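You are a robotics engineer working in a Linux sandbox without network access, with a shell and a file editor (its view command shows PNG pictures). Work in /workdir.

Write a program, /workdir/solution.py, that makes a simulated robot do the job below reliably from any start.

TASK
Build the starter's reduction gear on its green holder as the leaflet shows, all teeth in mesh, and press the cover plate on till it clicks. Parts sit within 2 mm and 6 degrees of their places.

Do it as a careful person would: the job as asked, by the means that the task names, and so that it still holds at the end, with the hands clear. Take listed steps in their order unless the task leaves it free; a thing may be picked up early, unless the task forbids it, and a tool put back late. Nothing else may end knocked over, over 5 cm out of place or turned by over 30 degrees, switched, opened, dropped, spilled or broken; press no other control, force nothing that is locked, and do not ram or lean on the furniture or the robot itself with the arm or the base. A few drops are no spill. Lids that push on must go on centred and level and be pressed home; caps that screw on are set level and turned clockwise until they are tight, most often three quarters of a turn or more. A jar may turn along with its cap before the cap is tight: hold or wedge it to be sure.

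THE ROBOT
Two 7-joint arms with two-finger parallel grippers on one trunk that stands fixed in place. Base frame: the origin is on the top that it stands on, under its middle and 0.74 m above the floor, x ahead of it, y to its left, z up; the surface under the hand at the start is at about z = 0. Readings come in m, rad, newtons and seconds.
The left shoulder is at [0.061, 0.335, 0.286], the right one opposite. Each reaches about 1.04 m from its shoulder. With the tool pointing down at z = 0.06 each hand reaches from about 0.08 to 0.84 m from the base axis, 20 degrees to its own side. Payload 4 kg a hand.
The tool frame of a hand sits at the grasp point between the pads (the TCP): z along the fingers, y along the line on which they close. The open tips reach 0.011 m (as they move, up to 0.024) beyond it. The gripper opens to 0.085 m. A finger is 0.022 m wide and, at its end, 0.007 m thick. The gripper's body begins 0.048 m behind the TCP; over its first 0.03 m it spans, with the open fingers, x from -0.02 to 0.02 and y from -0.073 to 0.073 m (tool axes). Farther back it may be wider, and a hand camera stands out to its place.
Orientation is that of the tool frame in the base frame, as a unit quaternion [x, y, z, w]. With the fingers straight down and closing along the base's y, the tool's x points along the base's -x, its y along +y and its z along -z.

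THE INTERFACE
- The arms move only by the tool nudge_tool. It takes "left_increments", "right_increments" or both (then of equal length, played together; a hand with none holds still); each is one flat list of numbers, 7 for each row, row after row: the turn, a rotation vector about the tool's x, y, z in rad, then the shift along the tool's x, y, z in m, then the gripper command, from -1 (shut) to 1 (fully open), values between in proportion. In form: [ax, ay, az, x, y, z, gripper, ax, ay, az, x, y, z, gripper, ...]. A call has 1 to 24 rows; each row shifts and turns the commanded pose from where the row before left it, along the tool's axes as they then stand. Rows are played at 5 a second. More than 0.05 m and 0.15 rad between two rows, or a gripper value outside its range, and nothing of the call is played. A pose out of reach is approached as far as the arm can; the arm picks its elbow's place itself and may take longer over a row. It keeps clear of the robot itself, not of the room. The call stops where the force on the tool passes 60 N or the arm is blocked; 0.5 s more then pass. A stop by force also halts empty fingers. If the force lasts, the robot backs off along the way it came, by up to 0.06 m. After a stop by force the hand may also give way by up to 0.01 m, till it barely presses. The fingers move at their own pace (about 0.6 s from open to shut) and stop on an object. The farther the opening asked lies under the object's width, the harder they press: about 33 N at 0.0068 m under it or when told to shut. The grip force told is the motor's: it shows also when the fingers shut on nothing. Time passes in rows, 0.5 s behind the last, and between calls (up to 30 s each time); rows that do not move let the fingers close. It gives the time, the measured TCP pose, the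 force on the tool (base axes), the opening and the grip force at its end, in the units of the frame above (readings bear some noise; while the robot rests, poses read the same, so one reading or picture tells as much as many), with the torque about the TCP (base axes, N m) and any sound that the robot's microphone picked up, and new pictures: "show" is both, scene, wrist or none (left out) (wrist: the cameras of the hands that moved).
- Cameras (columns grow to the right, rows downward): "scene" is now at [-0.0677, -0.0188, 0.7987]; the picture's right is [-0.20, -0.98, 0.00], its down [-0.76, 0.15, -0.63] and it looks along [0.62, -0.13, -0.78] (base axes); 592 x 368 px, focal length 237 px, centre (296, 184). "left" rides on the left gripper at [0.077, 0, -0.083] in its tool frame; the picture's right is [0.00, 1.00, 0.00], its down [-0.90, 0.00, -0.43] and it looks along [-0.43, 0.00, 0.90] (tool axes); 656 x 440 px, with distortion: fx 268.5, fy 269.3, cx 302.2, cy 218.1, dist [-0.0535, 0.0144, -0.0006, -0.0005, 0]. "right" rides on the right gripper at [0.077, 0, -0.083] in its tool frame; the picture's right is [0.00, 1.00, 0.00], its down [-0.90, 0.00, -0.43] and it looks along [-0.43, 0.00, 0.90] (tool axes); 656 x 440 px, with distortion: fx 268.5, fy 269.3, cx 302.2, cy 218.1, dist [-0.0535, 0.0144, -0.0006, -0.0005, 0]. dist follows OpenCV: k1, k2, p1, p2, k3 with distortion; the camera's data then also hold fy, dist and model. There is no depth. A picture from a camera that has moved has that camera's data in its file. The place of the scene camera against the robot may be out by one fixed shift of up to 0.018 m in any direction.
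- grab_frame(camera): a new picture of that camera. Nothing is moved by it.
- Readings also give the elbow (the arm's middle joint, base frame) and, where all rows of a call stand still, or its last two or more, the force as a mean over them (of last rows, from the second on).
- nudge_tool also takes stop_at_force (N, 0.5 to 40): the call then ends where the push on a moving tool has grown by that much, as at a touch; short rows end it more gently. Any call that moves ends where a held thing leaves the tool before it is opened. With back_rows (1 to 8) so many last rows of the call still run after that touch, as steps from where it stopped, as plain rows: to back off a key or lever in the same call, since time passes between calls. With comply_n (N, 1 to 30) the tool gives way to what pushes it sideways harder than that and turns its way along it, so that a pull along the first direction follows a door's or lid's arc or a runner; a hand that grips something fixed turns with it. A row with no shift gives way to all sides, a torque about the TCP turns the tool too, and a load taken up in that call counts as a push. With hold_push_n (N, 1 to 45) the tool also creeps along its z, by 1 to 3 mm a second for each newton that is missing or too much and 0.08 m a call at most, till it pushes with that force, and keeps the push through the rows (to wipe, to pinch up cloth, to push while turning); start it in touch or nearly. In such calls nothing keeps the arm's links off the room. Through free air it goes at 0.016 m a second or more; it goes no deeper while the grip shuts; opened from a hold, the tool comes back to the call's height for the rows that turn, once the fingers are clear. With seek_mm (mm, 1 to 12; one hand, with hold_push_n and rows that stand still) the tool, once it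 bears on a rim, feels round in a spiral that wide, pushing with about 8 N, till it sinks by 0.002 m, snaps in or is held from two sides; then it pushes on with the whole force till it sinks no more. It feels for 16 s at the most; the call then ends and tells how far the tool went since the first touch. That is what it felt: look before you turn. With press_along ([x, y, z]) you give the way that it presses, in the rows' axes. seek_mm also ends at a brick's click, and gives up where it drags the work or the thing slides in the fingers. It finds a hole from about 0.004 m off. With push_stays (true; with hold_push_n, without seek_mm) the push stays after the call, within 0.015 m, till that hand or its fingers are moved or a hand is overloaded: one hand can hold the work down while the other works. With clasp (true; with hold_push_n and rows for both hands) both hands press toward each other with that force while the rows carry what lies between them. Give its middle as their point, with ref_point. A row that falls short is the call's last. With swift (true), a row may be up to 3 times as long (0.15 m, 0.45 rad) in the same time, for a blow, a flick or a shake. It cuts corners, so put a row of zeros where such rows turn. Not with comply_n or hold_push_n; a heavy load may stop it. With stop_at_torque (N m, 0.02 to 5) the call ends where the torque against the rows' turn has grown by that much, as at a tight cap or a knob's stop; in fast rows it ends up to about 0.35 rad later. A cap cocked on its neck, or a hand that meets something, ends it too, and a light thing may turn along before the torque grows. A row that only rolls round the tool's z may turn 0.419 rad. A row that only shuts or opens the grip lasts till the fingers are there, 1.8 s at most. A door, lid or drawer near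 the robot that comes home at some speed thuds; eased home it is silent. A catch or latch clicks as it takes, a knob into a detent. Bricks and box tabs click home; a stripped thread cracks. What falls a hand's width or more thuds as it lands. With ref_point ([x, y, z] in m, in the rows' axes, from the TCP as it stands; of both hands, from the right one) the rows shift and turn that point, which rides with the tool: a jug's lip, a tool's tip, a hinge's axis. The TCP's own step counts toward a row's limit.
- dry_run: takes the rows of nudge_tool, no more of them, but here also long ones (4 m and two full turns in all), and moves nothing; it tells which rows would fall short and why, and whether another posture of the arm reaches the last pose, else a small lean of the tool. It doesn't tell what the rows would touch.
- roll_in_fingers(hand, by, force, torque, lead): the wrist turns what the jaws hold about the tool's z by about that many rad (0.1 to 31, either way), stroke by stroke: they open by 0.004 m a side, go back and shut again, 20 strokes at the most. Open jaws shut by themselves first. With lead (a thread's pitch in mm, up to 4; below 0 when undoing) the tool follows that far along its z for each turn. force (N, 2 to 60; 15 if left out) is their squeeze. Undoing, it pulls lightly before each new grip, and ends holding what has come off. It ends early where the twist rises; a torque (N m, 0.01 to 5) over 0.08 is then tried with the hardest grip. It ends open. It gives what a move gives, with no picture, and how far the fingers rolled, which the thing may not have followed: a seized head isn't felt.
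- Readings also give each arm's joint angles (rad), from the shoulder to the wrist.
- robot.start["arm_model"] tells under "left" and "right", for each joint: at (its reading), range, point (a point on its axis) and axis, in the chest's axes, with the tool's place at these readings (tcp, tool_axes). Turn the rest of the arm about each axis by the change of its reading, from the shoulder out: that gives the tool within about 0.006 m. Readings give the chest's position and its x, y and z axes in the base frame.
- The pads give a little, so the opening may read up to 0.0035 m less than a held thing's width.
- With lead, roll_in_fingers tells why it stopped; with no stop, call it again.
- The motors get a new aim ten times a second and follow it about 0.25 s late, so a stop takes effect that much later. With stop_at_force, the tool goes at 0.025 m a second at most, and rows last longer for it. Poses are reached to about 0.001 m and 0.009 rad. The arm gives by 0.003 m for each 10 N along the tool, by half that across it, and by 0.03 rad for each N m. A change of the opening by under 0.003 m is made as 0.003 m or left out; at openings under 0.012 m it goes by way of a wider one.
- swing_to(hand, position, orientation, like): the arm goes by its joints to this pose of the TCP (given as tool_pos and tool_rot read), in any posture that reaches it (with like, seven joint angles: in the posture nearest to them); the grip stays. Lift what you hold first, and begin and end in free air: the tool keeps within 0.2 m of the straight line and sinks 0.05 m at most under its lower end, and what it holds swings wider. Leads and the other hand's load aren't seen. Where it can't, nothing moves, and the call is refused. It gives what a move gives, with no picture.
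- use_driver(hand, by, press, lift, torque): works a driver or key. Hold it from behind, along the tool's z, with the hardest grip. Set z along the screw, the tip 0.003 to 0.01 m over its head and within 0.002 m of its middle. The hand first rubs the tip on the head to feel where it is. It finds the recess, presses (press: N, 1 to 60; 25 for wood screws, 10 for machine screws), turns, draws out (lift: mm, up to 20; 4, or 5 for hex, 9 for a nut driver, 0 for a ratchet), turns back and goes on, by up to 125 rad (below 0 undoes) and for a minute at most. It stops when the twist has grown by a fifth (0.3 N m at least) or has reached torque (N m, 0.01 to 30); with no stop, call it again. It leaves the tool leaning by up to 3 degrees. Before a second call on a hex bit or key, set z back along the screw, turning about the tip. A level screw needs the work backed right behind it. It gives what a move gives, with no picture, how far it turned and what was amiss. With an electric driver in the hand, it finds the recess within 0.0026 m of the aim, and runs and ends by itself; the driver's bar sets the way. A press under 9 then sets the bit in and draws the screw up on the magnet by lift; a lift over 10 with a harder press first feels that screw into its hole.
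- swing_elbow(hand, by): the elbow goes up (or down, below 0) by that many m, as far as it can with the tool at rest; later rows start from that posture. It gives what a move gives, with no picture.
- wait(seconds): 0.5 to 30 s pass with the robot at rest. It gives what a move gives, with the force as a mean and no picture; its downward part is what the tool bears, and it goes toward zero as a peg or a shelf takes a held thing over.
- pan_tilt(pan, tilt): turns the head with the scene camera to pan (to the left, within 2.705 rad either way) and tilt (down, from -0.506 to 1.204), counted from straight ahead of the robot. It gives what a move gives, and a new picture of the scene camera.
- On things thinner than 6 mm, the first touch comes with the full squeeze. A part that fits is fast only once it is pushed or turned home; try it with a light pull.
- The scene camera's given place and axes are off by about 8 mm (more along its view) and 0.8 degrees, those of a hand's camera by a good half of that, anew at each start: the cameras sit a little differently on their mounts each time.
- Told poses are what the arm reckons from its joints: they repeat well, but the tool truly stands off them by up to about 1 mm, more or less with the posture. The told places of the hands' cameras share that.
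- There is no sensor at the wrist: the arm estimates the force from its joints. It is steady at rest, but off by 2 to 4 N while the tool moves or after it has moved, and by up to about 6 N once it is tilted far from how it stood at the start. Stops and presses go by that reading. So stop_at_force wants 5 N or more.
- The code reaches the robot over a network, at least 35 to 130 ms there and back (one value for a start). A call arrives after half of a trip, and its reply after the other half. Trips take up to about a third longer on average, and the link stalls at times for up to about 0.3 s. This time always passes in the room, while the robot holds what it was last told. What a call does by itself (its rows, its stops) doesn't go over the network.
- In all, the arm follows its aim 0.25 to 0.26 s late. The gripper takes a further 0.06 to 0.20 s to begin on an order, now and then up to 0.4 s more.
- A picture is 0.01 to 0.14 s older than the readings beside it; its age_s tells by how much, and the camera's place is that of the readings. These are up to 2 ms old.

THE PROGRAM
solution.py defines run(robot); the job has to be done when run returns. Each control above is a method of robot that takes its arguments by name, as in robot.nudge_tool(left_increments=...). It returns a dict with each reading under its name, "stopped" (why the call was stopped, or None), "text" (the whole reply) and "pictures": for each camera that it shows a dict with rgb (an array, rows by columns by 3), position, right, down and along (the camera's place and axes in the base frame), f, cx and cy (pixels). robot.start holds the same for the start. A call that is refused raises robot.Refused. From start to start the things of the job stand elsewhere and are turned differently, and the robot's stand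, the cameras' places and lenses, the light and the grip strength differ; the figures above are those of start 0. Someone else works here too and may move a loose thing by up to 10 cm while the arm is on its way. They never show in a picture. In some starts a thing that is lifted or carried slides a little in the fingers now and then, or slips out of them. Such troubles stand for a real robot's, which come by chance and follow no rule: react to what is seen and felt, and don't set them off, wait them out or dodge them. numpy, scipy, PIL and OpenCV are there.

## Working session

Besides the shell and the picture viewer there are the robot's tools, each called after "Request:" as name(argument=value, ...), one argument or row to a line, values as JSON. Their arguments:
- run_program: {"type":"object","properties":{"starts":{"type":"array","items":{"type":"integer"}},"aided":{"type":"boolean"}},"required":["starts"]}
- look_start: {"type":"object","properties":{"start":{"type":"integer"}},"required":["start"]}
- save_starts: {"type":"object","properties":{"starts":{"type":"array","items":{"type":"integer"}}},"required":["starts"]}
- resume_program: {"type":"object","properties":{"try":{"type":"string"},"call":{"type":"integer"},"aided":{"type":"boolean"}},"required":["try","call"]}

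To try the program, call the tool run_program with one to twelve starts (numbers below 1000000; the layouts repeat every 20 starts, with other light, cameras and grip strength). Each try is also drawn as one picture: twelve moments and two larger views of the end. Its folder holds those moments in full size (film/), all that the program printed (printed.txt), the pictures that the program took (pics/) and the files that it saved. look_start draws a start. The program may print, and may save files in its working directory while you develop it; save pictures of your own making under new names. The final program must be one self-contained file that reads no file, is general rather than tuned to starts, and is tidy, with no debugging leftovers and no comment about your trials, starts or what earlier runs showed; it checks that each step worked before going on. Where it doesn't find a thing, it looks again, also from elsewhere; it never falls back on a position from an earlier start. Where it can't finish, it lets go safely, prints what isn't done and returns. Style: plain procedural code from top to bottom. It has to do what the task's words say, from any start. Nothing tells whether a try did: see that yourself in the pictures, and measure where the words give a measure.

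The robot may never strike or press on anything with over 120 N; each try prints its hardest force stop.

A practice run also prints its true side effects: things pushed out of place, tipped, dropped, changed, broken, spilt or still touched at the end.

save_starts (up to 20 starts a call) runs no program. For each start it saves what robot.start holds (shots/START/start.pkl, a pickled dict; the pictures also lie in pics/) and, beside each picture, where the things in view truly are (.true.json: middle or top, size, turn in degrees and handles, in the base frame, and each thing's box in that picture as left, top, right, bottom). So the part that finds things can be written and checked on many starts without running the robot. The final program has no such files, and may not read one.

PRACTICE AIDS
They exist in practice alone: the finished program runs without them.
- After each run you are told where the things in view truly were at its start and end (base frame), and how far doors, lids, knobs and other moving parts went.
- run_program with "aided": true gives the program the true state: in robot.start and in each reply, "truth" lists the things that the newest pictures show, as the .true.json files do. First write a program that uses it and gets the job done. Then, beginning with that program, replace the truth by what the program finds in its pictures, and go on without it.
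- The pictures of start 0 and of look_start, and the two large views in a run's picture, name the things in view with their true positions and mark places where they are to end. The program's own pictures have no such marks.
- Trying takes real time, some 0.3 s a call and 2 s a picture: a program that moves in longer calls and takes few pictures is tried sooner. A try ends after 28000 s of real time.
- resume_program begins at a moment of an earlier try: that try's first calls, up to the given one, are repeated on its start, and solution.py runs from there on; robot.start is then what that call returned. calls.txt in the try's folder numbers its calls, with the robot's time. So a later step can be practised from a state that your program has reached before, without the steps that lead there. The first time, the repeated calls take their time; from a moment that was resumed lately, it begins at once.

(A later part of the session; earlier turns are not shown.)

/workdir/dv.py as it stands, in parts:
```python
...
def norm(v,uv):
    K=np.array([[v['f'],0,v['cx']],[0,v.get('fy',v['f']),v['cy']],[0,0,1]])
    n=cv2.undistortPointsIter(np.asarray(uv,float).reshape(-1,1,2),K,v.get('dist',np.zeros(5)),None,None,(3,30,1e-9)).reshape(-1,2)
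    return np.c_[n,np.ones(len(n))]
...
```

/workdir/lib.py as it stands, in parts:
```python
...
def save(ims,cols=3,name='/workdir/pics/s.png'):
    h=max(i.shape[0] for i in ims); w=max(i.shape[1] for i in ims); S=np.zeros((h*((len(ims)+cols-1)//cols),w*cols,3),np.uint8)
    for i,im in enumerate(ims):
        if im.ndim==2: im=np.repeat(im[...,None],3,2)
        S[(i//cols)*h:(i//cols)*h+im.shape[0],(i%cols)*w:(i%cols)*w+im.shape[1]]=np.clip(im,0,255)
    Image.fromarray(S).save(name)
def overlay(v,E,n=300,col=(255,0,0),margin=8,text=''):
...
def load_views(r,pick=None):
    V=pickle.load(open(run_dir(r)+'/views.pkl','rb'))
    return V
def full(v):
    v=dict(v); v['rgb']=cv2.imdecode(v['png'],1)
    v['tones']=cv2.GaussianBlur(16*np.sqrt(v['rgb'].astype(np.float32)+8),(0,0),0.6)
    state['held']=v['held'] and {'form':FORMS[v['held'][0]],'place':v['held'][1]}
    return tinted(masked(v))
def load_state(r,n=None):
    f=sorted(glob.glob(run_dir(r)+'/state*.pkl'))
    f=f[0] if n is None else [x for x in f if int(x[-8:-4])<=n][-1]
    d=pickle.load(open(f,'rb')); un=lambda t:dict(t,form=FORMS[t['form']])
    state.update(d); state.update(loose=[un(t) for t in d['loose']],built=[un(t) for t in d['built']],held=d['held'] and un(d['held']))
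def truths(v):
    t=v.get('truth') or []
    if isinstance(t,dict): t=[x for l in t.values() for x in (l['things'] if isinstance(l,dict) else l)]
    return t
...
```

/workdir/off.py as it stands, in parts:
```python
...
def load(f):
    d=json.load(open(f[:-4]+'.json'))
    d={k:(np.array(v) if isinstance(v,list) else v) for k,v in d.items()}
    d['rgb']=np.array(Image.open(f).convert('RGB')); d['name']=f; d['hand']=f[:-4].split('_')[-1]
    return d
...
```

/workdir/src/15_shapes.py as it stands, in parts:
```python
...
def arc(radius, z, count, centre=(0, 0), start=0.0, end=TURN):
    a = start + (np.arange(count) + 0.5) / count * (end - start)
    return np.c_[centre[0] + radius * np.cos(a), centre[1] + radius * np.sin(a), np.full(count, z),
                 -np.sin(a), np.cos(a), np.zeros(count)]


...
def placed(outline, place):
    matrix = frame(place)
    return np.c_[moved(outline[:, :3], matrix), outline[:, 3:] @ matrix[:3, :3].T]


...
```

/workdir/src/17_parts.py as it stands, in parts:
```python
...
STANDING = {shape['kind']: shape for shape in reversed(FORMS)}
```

```bash
cd /workdir && cat > t14.py <<'E'
from lib import *
C=pickle.load(open('/tmp/cands.pkl','rb'))
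def view(r,n):
    load_state(r); return full(next(v for v in load_views(r) if v['n']==n))
ims=[]
def show(l,k,m):
    seen=set()
    for x in l:
        key=(x[4],x[5],tuple(np.round(x[6][:2]/8)))
        if key in seen: continue
        seen.add(key)
        f=view(x[4],x[5]); E=placed(STANDING[k]['outline'],x[6])
        ims.append(overlay(f,E,200,margin=7,text=f'{x[0]} {x[1]} {x[3][:12]}'))
        if len(seen)>=m: break
show(sorted(C['bush',True],key=lambda x:x[2])[::2],'bush',6)
show(sorted(C['damper',True],key=lambda x:x[2]),'damper',6)
F=sorted(C['damper',False],key=lambda x:-x[0]*min(1,x[1]/.75)**.5)
show([x for x in F if x[3]=='gear damper'],'damper',6)
show([x for x in F if x[3]!='gear damper'],'damper',12)
save(ims,6)
E
python t14.py
```

```text
(no output)
```

View /workdir/pics/s.png

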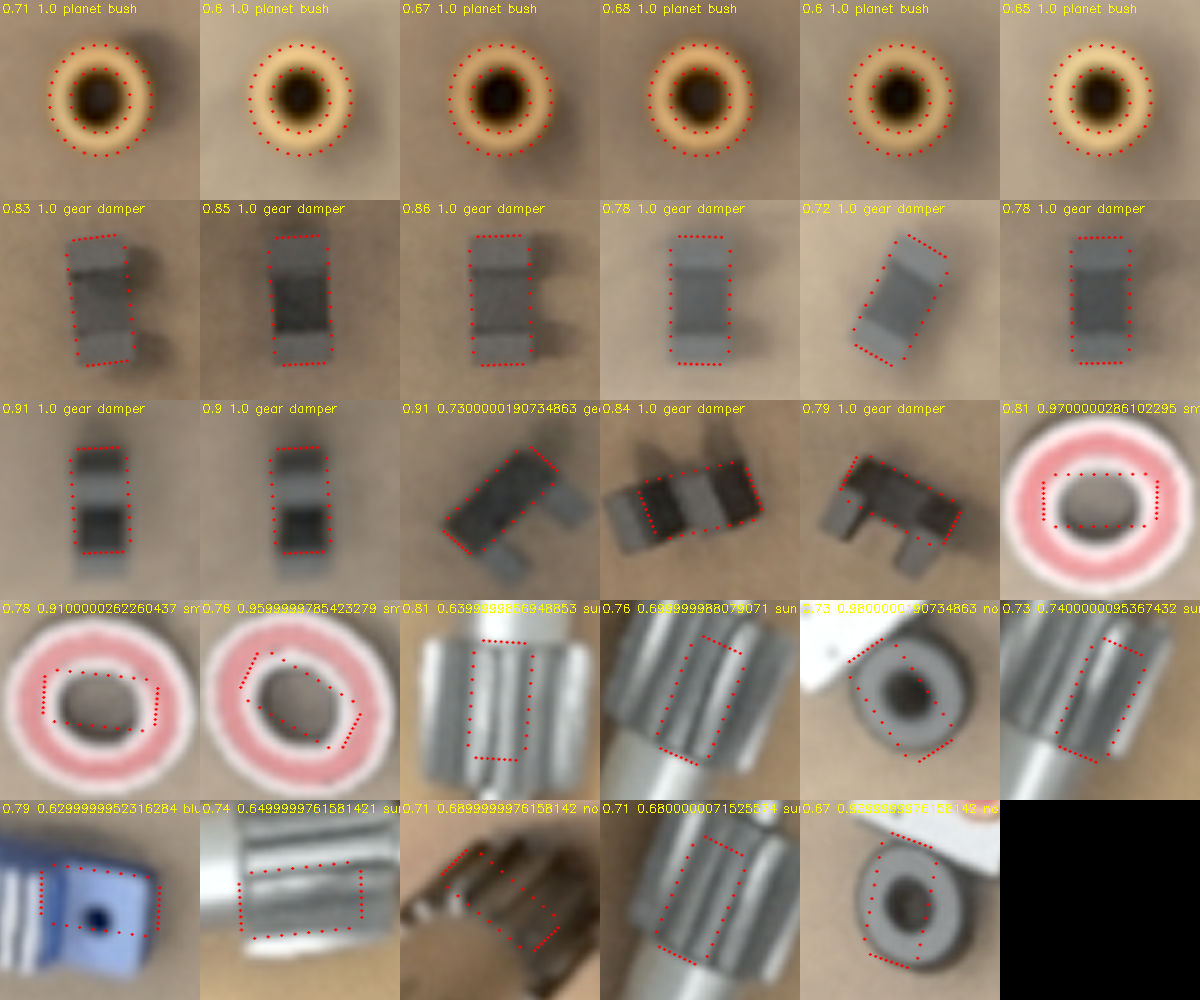

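```bash
cd /workdir && grep -n "grasp\|HEARD\|thud\|insert\|seat" runs/026_start18/log.txt | sed -n 1,22p | cut -c1-210; echo; grep -n " grasp \|HEARD\|thud\|BUILT" runs/026_start1/log.txt | grep -v 'move grasp' | head -40 | cut -c1-170; cat dev/drops.py
```

```text
6:[54 140s]    move grasp r (396.9 176.1 81.6 | -3.376 0.002 -0.000) e (0.4 0.3 -0.1 | -0.001 0.002 -0.000) F [0.2, 0.3, 0.4] w 19.9 {'stop_at_force': 12}  
9:[55 142s]    move grasp r (397.4 175.8 56.2 | -3.378 0.002 -0.000) e (0.7 -0.1 -0.4 | -0.004 0.002 -0.000) F [0.3, 0.4, 1.8] w 19.9 {'stop_at_force': 9}  
10:[58 146s]  grasp None w 7.9 (0.7 -37.8 -57.3 | 1.571 0.000 -0.002)
13:[64 154s]    move insert r (322.1 47.9 129.0 | -2.358 0.003 -0.003) e (0.1 1.3 2.3 | 0.000 0.001 -0.003) F [1.9, 0.5, 1.1] w 0.0 {} row 4 (right hand): the held thing left the tool; the commanded pose is now
14:[67 157s]    move insert r (322.2 46.2 129.0 | -2.358 0.004 0.002) e (0.2 -0.4 22.8 | 0.000 0.002 0.002) F [2.1, -0.5, 1.3] w 0.0 {'stop_at_force': 6} row 3 (right hand): the force on the tool changed by as 
15:[67 157s]  insert False (0.2 -0.4 24.3 | 0.000 0.002 0.002)

10:[59 149s]  grasp None w 8.2 (0.1 -37.8 -57.2 | -0.524 0.000 0.000)
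18:[77 174s] BUILT case True real 249
27:[88 198s]  grasp None w 41.3 (0.4 -0.0 -79.5 | 0.698 -0.001 -0.001)
41:[157 354s]  grasp None w 51.9 (-15.6 -0.0 -39.2 | -3.142 -0.802 0.000)
50:[172 389s] BUILT carrier True real 509
58:[184 411s]  grasp None w 8.6 (0.5 -0.0 -33.7 | -1.571 0.000 0.002)
66:[198 428s] BUILT damper True real 554
74:[209 448s]  grasp None w 8.6 (0.4 0.0 -32.5 | -1.571 0.000 -0.002)
82:[223 465s] BUILT damper True real 599
90:[234 482s]  grasp None w 8.6 (0.2 -0.0 -33.1 | -1.571 0.000 0.003)
98:[248 499s] BUILT damper True real 640
106:[259 516s]  grasp None w 70.6 (-0.4 -0.0 -25.2 | 2.094 -0.000 0.000)
114:[273 533s] BUILT ring True real 671
122:[284 550s]  grasp None w 10.9 (0.5 0.0 -31.9 | 1.745 -0.000 0.001)
131:[300 570s] BUILT bush True real 703
139:[311 587s]  grasp None w 10.9 (0.7 -0.0 -32.5 | 2.094 0.001 -0.002)
149:[330 627s] BUILT bush True real 801
157:[341 643s]  grasp None w 10.9 (-0.1 0.0 -32.1 | 1.745 0.000 -0.001)
169:[364 692s] BUILT bush True real 940
177:[375 710s]  grasp None w 24.6 (0.0 0.0 -30.9 | 2.443 -0.001 0.001)
187:[395 750s] BUILT planet True real 1031
195:[406 767s]  grasp None w 24.6 (0.4 0.0 -31.6 | 2.094 0.001 -0.001)
210:[440 844s] BUILT planet True real 1229
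220:[458 877s]  grasp None w 24.6 (-0.1 0.0 -32.2 | -2.443 -0.004 -0.004)
243:[502 982s]  grasp None w 24.6 (0.1 -0.0 -31.1 | -2.443 -0.001 -0.001)
266:[546 1087s]  grasp None w 24.6 (0.1 -0.0 -31.0 | -2.443 0.000 0.000)
283:[576 1166s] BUILT planet True real 2024
314:[946 1827s] BUILT sun False real 2750

def finish():
    import json
    rng=np.random.default_rng(1)
    for kind in ['case','case','case','ring','ring','cover','cover','carrier','sun','damper','damper','damper','damper','damper','bush','bush','bush','bush','bush','planet','planet','planet','planet']:
        if not any(t['form']['kind']==kind for t in state['loose']): continue
        f=fetch(kind)
        if not f: log('NOFETCH',kind); continue
        hand=f[0]; shape=state['held']['form']; at=state['aim'][hand].copy()
        state['width'][hand]=shape['width']+3
        play(hand,[at,at+pose(0,15,0),at+pose(0,30,0),at+pose(0,45,0),at+pose(0,45,0)]); state['aim'][hand]=at+pose(0,45,0)
        state['held']=None; state['width'][hand]=OPEN
        v=look_down(hand,at,at[3],240,60)
        t=v['truth']
        if isinstance(t,dict): t=[x for l in t.values() for x in (l['things'] if isinstance(l,dict) else l)]
        key={'case':'gear case','carrier':'planet carrier','damper':'gear damper','ring':'ring gear','bush':'planet bush','planet':'planet gear','sun':'sun gear','cover':'cover plate'}[kind]
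        t=[x for x in t if x['name']==key]
        if not t: log('DROP',kind,'not in view'); continue
        x=min(t,key=lambda x:np.linalg.norm(np.array(x['centre'][:2])*1000-at[:2]))
        log('DROP',kind,fmt(at),x)
        if x['tilt']<5: state['loose'].append({'form':shape,'place':pose(*(np.array(x['centre'][:2])*1000),0),'sure':1.2})
```

```bash
cd /workdir && grep DROP runs/027_start0/log.txt | cut -c1-250 | sed "s/'//g; s/name: //; s/, box.*//" ; cat > t15.py <<'E'
from lib import *
ims=[]
for r in ['027_start0','028_start3','026_start1']:
    load_state(r); got={}
    for v in load_views(r):
        for t in truths(v):
            if t['tilt']>60 and t['tilt']<120 and t['name'] in('planet bush','gear damper','sun gear','planet gear'):
                c=np.array(t['centre'])*1000
                key=(t['name'],tuple(np.round(c/10)))
                d=np.linalg.norm(v['eye']-c)+np.linalg.norm(v['eye'][:2]-c[:2])
                got.setdefault(key,[]).append((d,v['n'],v,c,t))
    for key,l in got.items():
        l.sort(key=lambda x:x[:2])
        for d,n,v,c,t in l[:1]+l[2:3]:
            f=full(v); s=28 if key[0]=='sun gear' else 12
            E=placed(arc(s,0,8),[*c,0]); print(r,n,key[0],c,t['yaw'],t['tilt'],v['eye']-c)
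            ims.append(overlay(f,E,250,col=None,margin=4,text=f'{n} {t["yaw"]} {(v["eye"]-c).round()}'))
save(ims,5)
E
python t15.py
```

```text
[67 121s] DROP case (293.8 88.0 167.8 | -0.833 0.000 0.001) {gear case, centre: [0.306, 0.113, 0.022], size: [0.098, 0.116, 0.044], yaw: -138.0, tilt: 0, foot_top_z: [0.0, 0.044]}
[81 140s] DROP case (268.6 100.3 167.8 | -1.052 0.001 -0.000) {gear case, centre: [0.289, 0.113, 0.022], size: [0.098, 0.116, 0.044], yaw: -143.0, tilt: 0, foot_top_z: [0.0, 0.044]}
[95 158s] DROP case (250.3 104.0 168.2 | -1.140 -0.000 -0.001) {gear case, centre: [0.279, 0.113, 0.022], size: [0.098, 0.116, 0.044], yaw: -140.0, tilt: 0, foot_top_z: [0.0, 0.044]}
[109 178s] DROP ring (467.9 56.5 134.8 | -2.198 -0.001 0.001) {ring gear, centre: [0.461, 0.075, 0.007], size: [0.082, 0.081, 0.014], yaw: -96.0, tilt: 0, foot_top_z: [0.0, 0.014]}
[124 199s] DROP ring (466.0 75.9 135.1 | -1.151 0.000 -0.001) {ring gear, centre: [0.401, 0.101, 0.007], size: [0.082, 0.081, 0.014], yaw: 9.0, tilt: 180, foot_top_z: [0.0, 0.014]}
[138 219s] DROP cover (462.4 -367.1 139.1 | -1.396 0.000 0.001) {cover plate, centre: [0.463, -0.351, 0.007], size: [0.084, 0.084, 0.013], yaw: -26.0, tilt: 0, foot_top_z: [0.0, 0.013]}
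[152 238s] DROP cover (463.6 -350.9 139.6 | -1.396 -0.001 -0.000) {cover plate, centre: [0.463, -0.329, 0.007], size: [0.084, 0.084, 0.013], yaw: -29.0, tilt: 0, foot_top_z: [0.0, 0.013]}
[169 263s] DROP carrier (504.3 297.1 190.0 | 3.407 0.001 0.000) {planet carrier, centre: [0.504, 0.3, 0.04], size: [0.052, 0.052, 0.08], yaw: 16.0, tilt: 0, foot_top_z: [0.0, 0.08]}
[183 280s] DROP sun (463.0 144.3 161.1 | 3.140 -0.001 0.001) {sun gear, centre: [0.478, 0.081, 0.008], size: [0.017, 0.017, 0.042], yaw: 137.0, tilt: 96, foot_top_z: [-0.003, 0.019]}
[198 301s] DROP damper (227.0 -90.0 142.9 | 1.331 -0.001 0.001) {gear damper, centre: [0.343, -0.115, 0.004], size: [0.008, 0.016, 0.014], yaw: 56.0, tilt: 90, foot_top_z: [0.0, 0.008]}
[212 319s] DROP damper (201.2 79.0 143.5 | 1.951 -0.000 0.000) {gear damper, centre: [0.2, 0.079, 0.007], size: [0.008, 0.016, 0.014], yaw: -166.0, tilt: 0, foot_top_z: [0.0, 0.014]}
[226 337s] DROP damper (200.0 78.6 142.7 | 1.814 0.001 -0.001) {gear damper, centre: [0.201, 0.098, 0.007], size: [0.008, 0.016, 0.014], yaw: -173.0, tilt: 0, foot_top_z: [0.0, 0.014]}
[240 354s] DROP damper (200.9 97.9 142.9 | 1.685 -0.001 0.000) {gear damper, centre: [0.203, 0.115, 0.007], size: [0.008, 0.016, 0.014], yaw: 175.0, tilt: 0, foot_top_z: [0.0, 0.014]}
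[254 372s] DROP damper (202.9 115.0 142.7 | 1.491 0.000 -0.000) {gear damper, centre: [0.201, 0.136, 0.007], size: [0.008, 0.016, 0.014], yaw: -168.0, tilt: 0, foot_top_z: [0.0, 0.014]}
[268 390s] DROP bush (369.8 -157.6 142.3 | 1.747 0.000 0.000) {planet bush, centre: [0.338, -0.143, 0.005], size: [0.011, 0.011, 0.012], yaw: 71.0, tilt: 90, foot_top_z: [-0.002, 0.013]}
[282 409s] DROP bush (322.2 -182.9 141.4 | 1.745 -0.001 -0.000) {planet bush, centre: [0.306, -0.146, 0.005], size: [0.011, 0.011, 0.012], yaw: 26.0, tilt: 90, foot_top_z: [-0.001, 0.012]}
[296 428s] DROP bush (193.2 -181.2 141.7 | 1.744 -0.000 0.000) {planet bush, centre: [0.193, -0.17, 0.006], size: [0.011, 0.011, 0.012], yaw: -65.0, tilt: 0, foot_top_z: [0.0, 0.012]}
[310 446s] DROP bush (193.0 -170.0 141.9 | 1.746 -0.001 -0.001) {planet bush, centre: [0.207, -0.162, 0.005], size: [0.011, 0.011, 0.012], yaw: -111.0, tilt: 90, foot_top_z: [-0.002, 0.013]}
[324 466s] DROP planet (406.2 -190.1 141.4 | 1.920 0.000 0.000) {planet gear, centre: [0.383, -0.192, 0.006], size: [0.025, 0.024, 0.012], yaw: 164.0, tilt: 0, foot_top_z: [0.0, 0.012]}
[338 484s] DROP planet (383.8 -191.9 141.8 | 2.169 -0.001 0.000) {planet gear, centre: [0.377, -0.179, 0.006], size: [0.025, 0.024, 0.012], yaw: 164.0, tilt: 0, foot_top_z: [0.0, 0.012]}
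[352 503s] DROP planet (377.7 -179.3 141.1 | 2.157 0.000 0.001) {planet gear, centre: [0.343, -0.197, 0.006], size: [0.025, 0.024, 0.012], yaw: 89.0, tilt: 180, foot_top_z: [0.0, 0.012]}
[366 522s] DROP planet (468.0 -48.5 141.1 | 2.688 0.000 0.000) {planet gear, centre: [0.461, -0.047, 0.006], size: [0.025, 0.024, 0.012], yaw: 74.0, tilt: 0, foot_top_z: [0.0, 0.012]}Traceback (most recent call last):
  File "/workdir/t15.py", line 4, in <module>
    load_state(r); got={}
    ~~~~~~~~~~^^^
  File "/workdir/lib.py", line 54, in load_state
    f=f[0] if n is None else [x for x in f if int(x[-8:-4])<=n][-1]
      ~^^^
IndexError: list index out of range
```

View /workdir/pics/s.png

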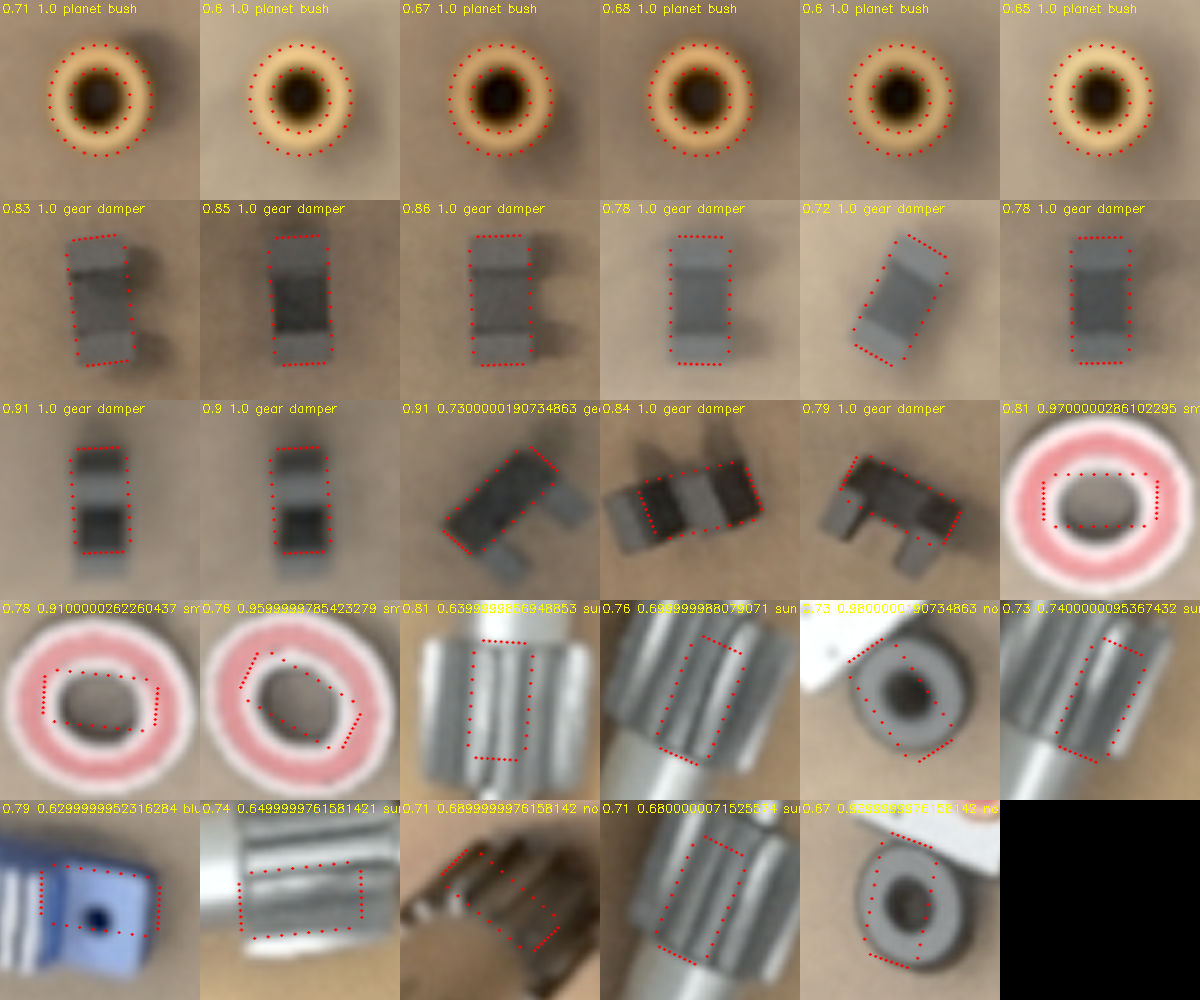

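```bash
cd /workdir && cp runs/024_start0/state0052.pkl runs/027_start0/ && python t15.py | cut -c1-150
```

```text
Traceback (most recent call last):
  File "/workdir/t15.py", line 7, in <module>
    if t['tilt']>60 and t['tilt']<120 and t['name'] in('planet bush','gear damper','sun gear','planet gear'):
       ~^^^^^^^^
KeyError: 'tilt'
```

View /workdir/pics/s.png

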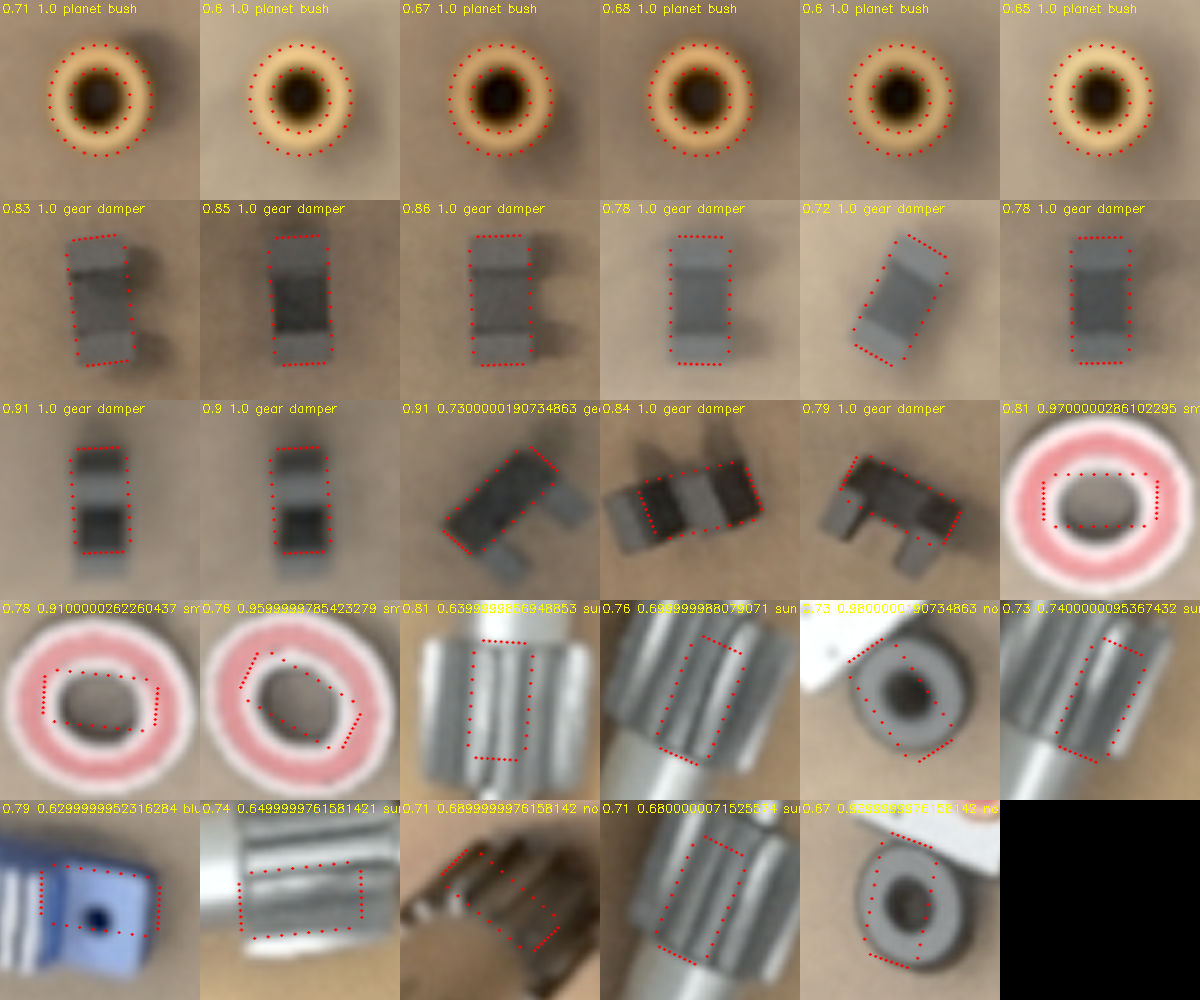

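```bash
cd /workdir && sed -i "s/t\['tilt'\]>60 and t\['tilt'\]<120/60<t.get('tilt',0)<120/" t15.py && python t15.py | cut -c1-150
```

```text
027_start0 355 sun gear [478.  81.   8.] 137.0 96 [ -12.69 -135.69  207.12]
027_start0 359 sun gear [478.  81.   8.] 137.0 96 [  58.45 -170.19  121.73]
027_start0 257 gear damper [ 343. -115.    4.] 56.0 90 [ 21.84 -45.15 211.53]
027_start0 271 gear damper [ 343. -115.    4.] 56.0 90 [-26.82 -70.68 211.54]
027_start0 271 planet bush [ 338. -143.    5.] 71.0 90 [-21.82 -42.68 210.54]
027_start0 327 planet bush [ 340. -138.    5.] -110.0 90 [ 38.22 -58.25 209.99]
027_start0 341 planet bush [ 306. -146.    5.] 26.0 90 [ 65.85 -37.36 210.31]
027_start0 303 planet bush [ 306. -146.    5.] 26.0 90 [-104.66 -101.85  125.12]
027_start0 310 planet bush [ 207. -162.    5.] -111.0 90 [-10.59 -68.88 315.36]
027_start0 327 planet bush [ 207. -162.    5.] -111.0 90 [171.22 -34.25 209.99]
028_start3 930 sun gear [453. 273.  71.] 13.0 96 [  1.21  -2.61 157.09]
028_start3 835 sun gear [453. 273.  71.] 13.0 96 [  0.46  -9.48 156.77]
```

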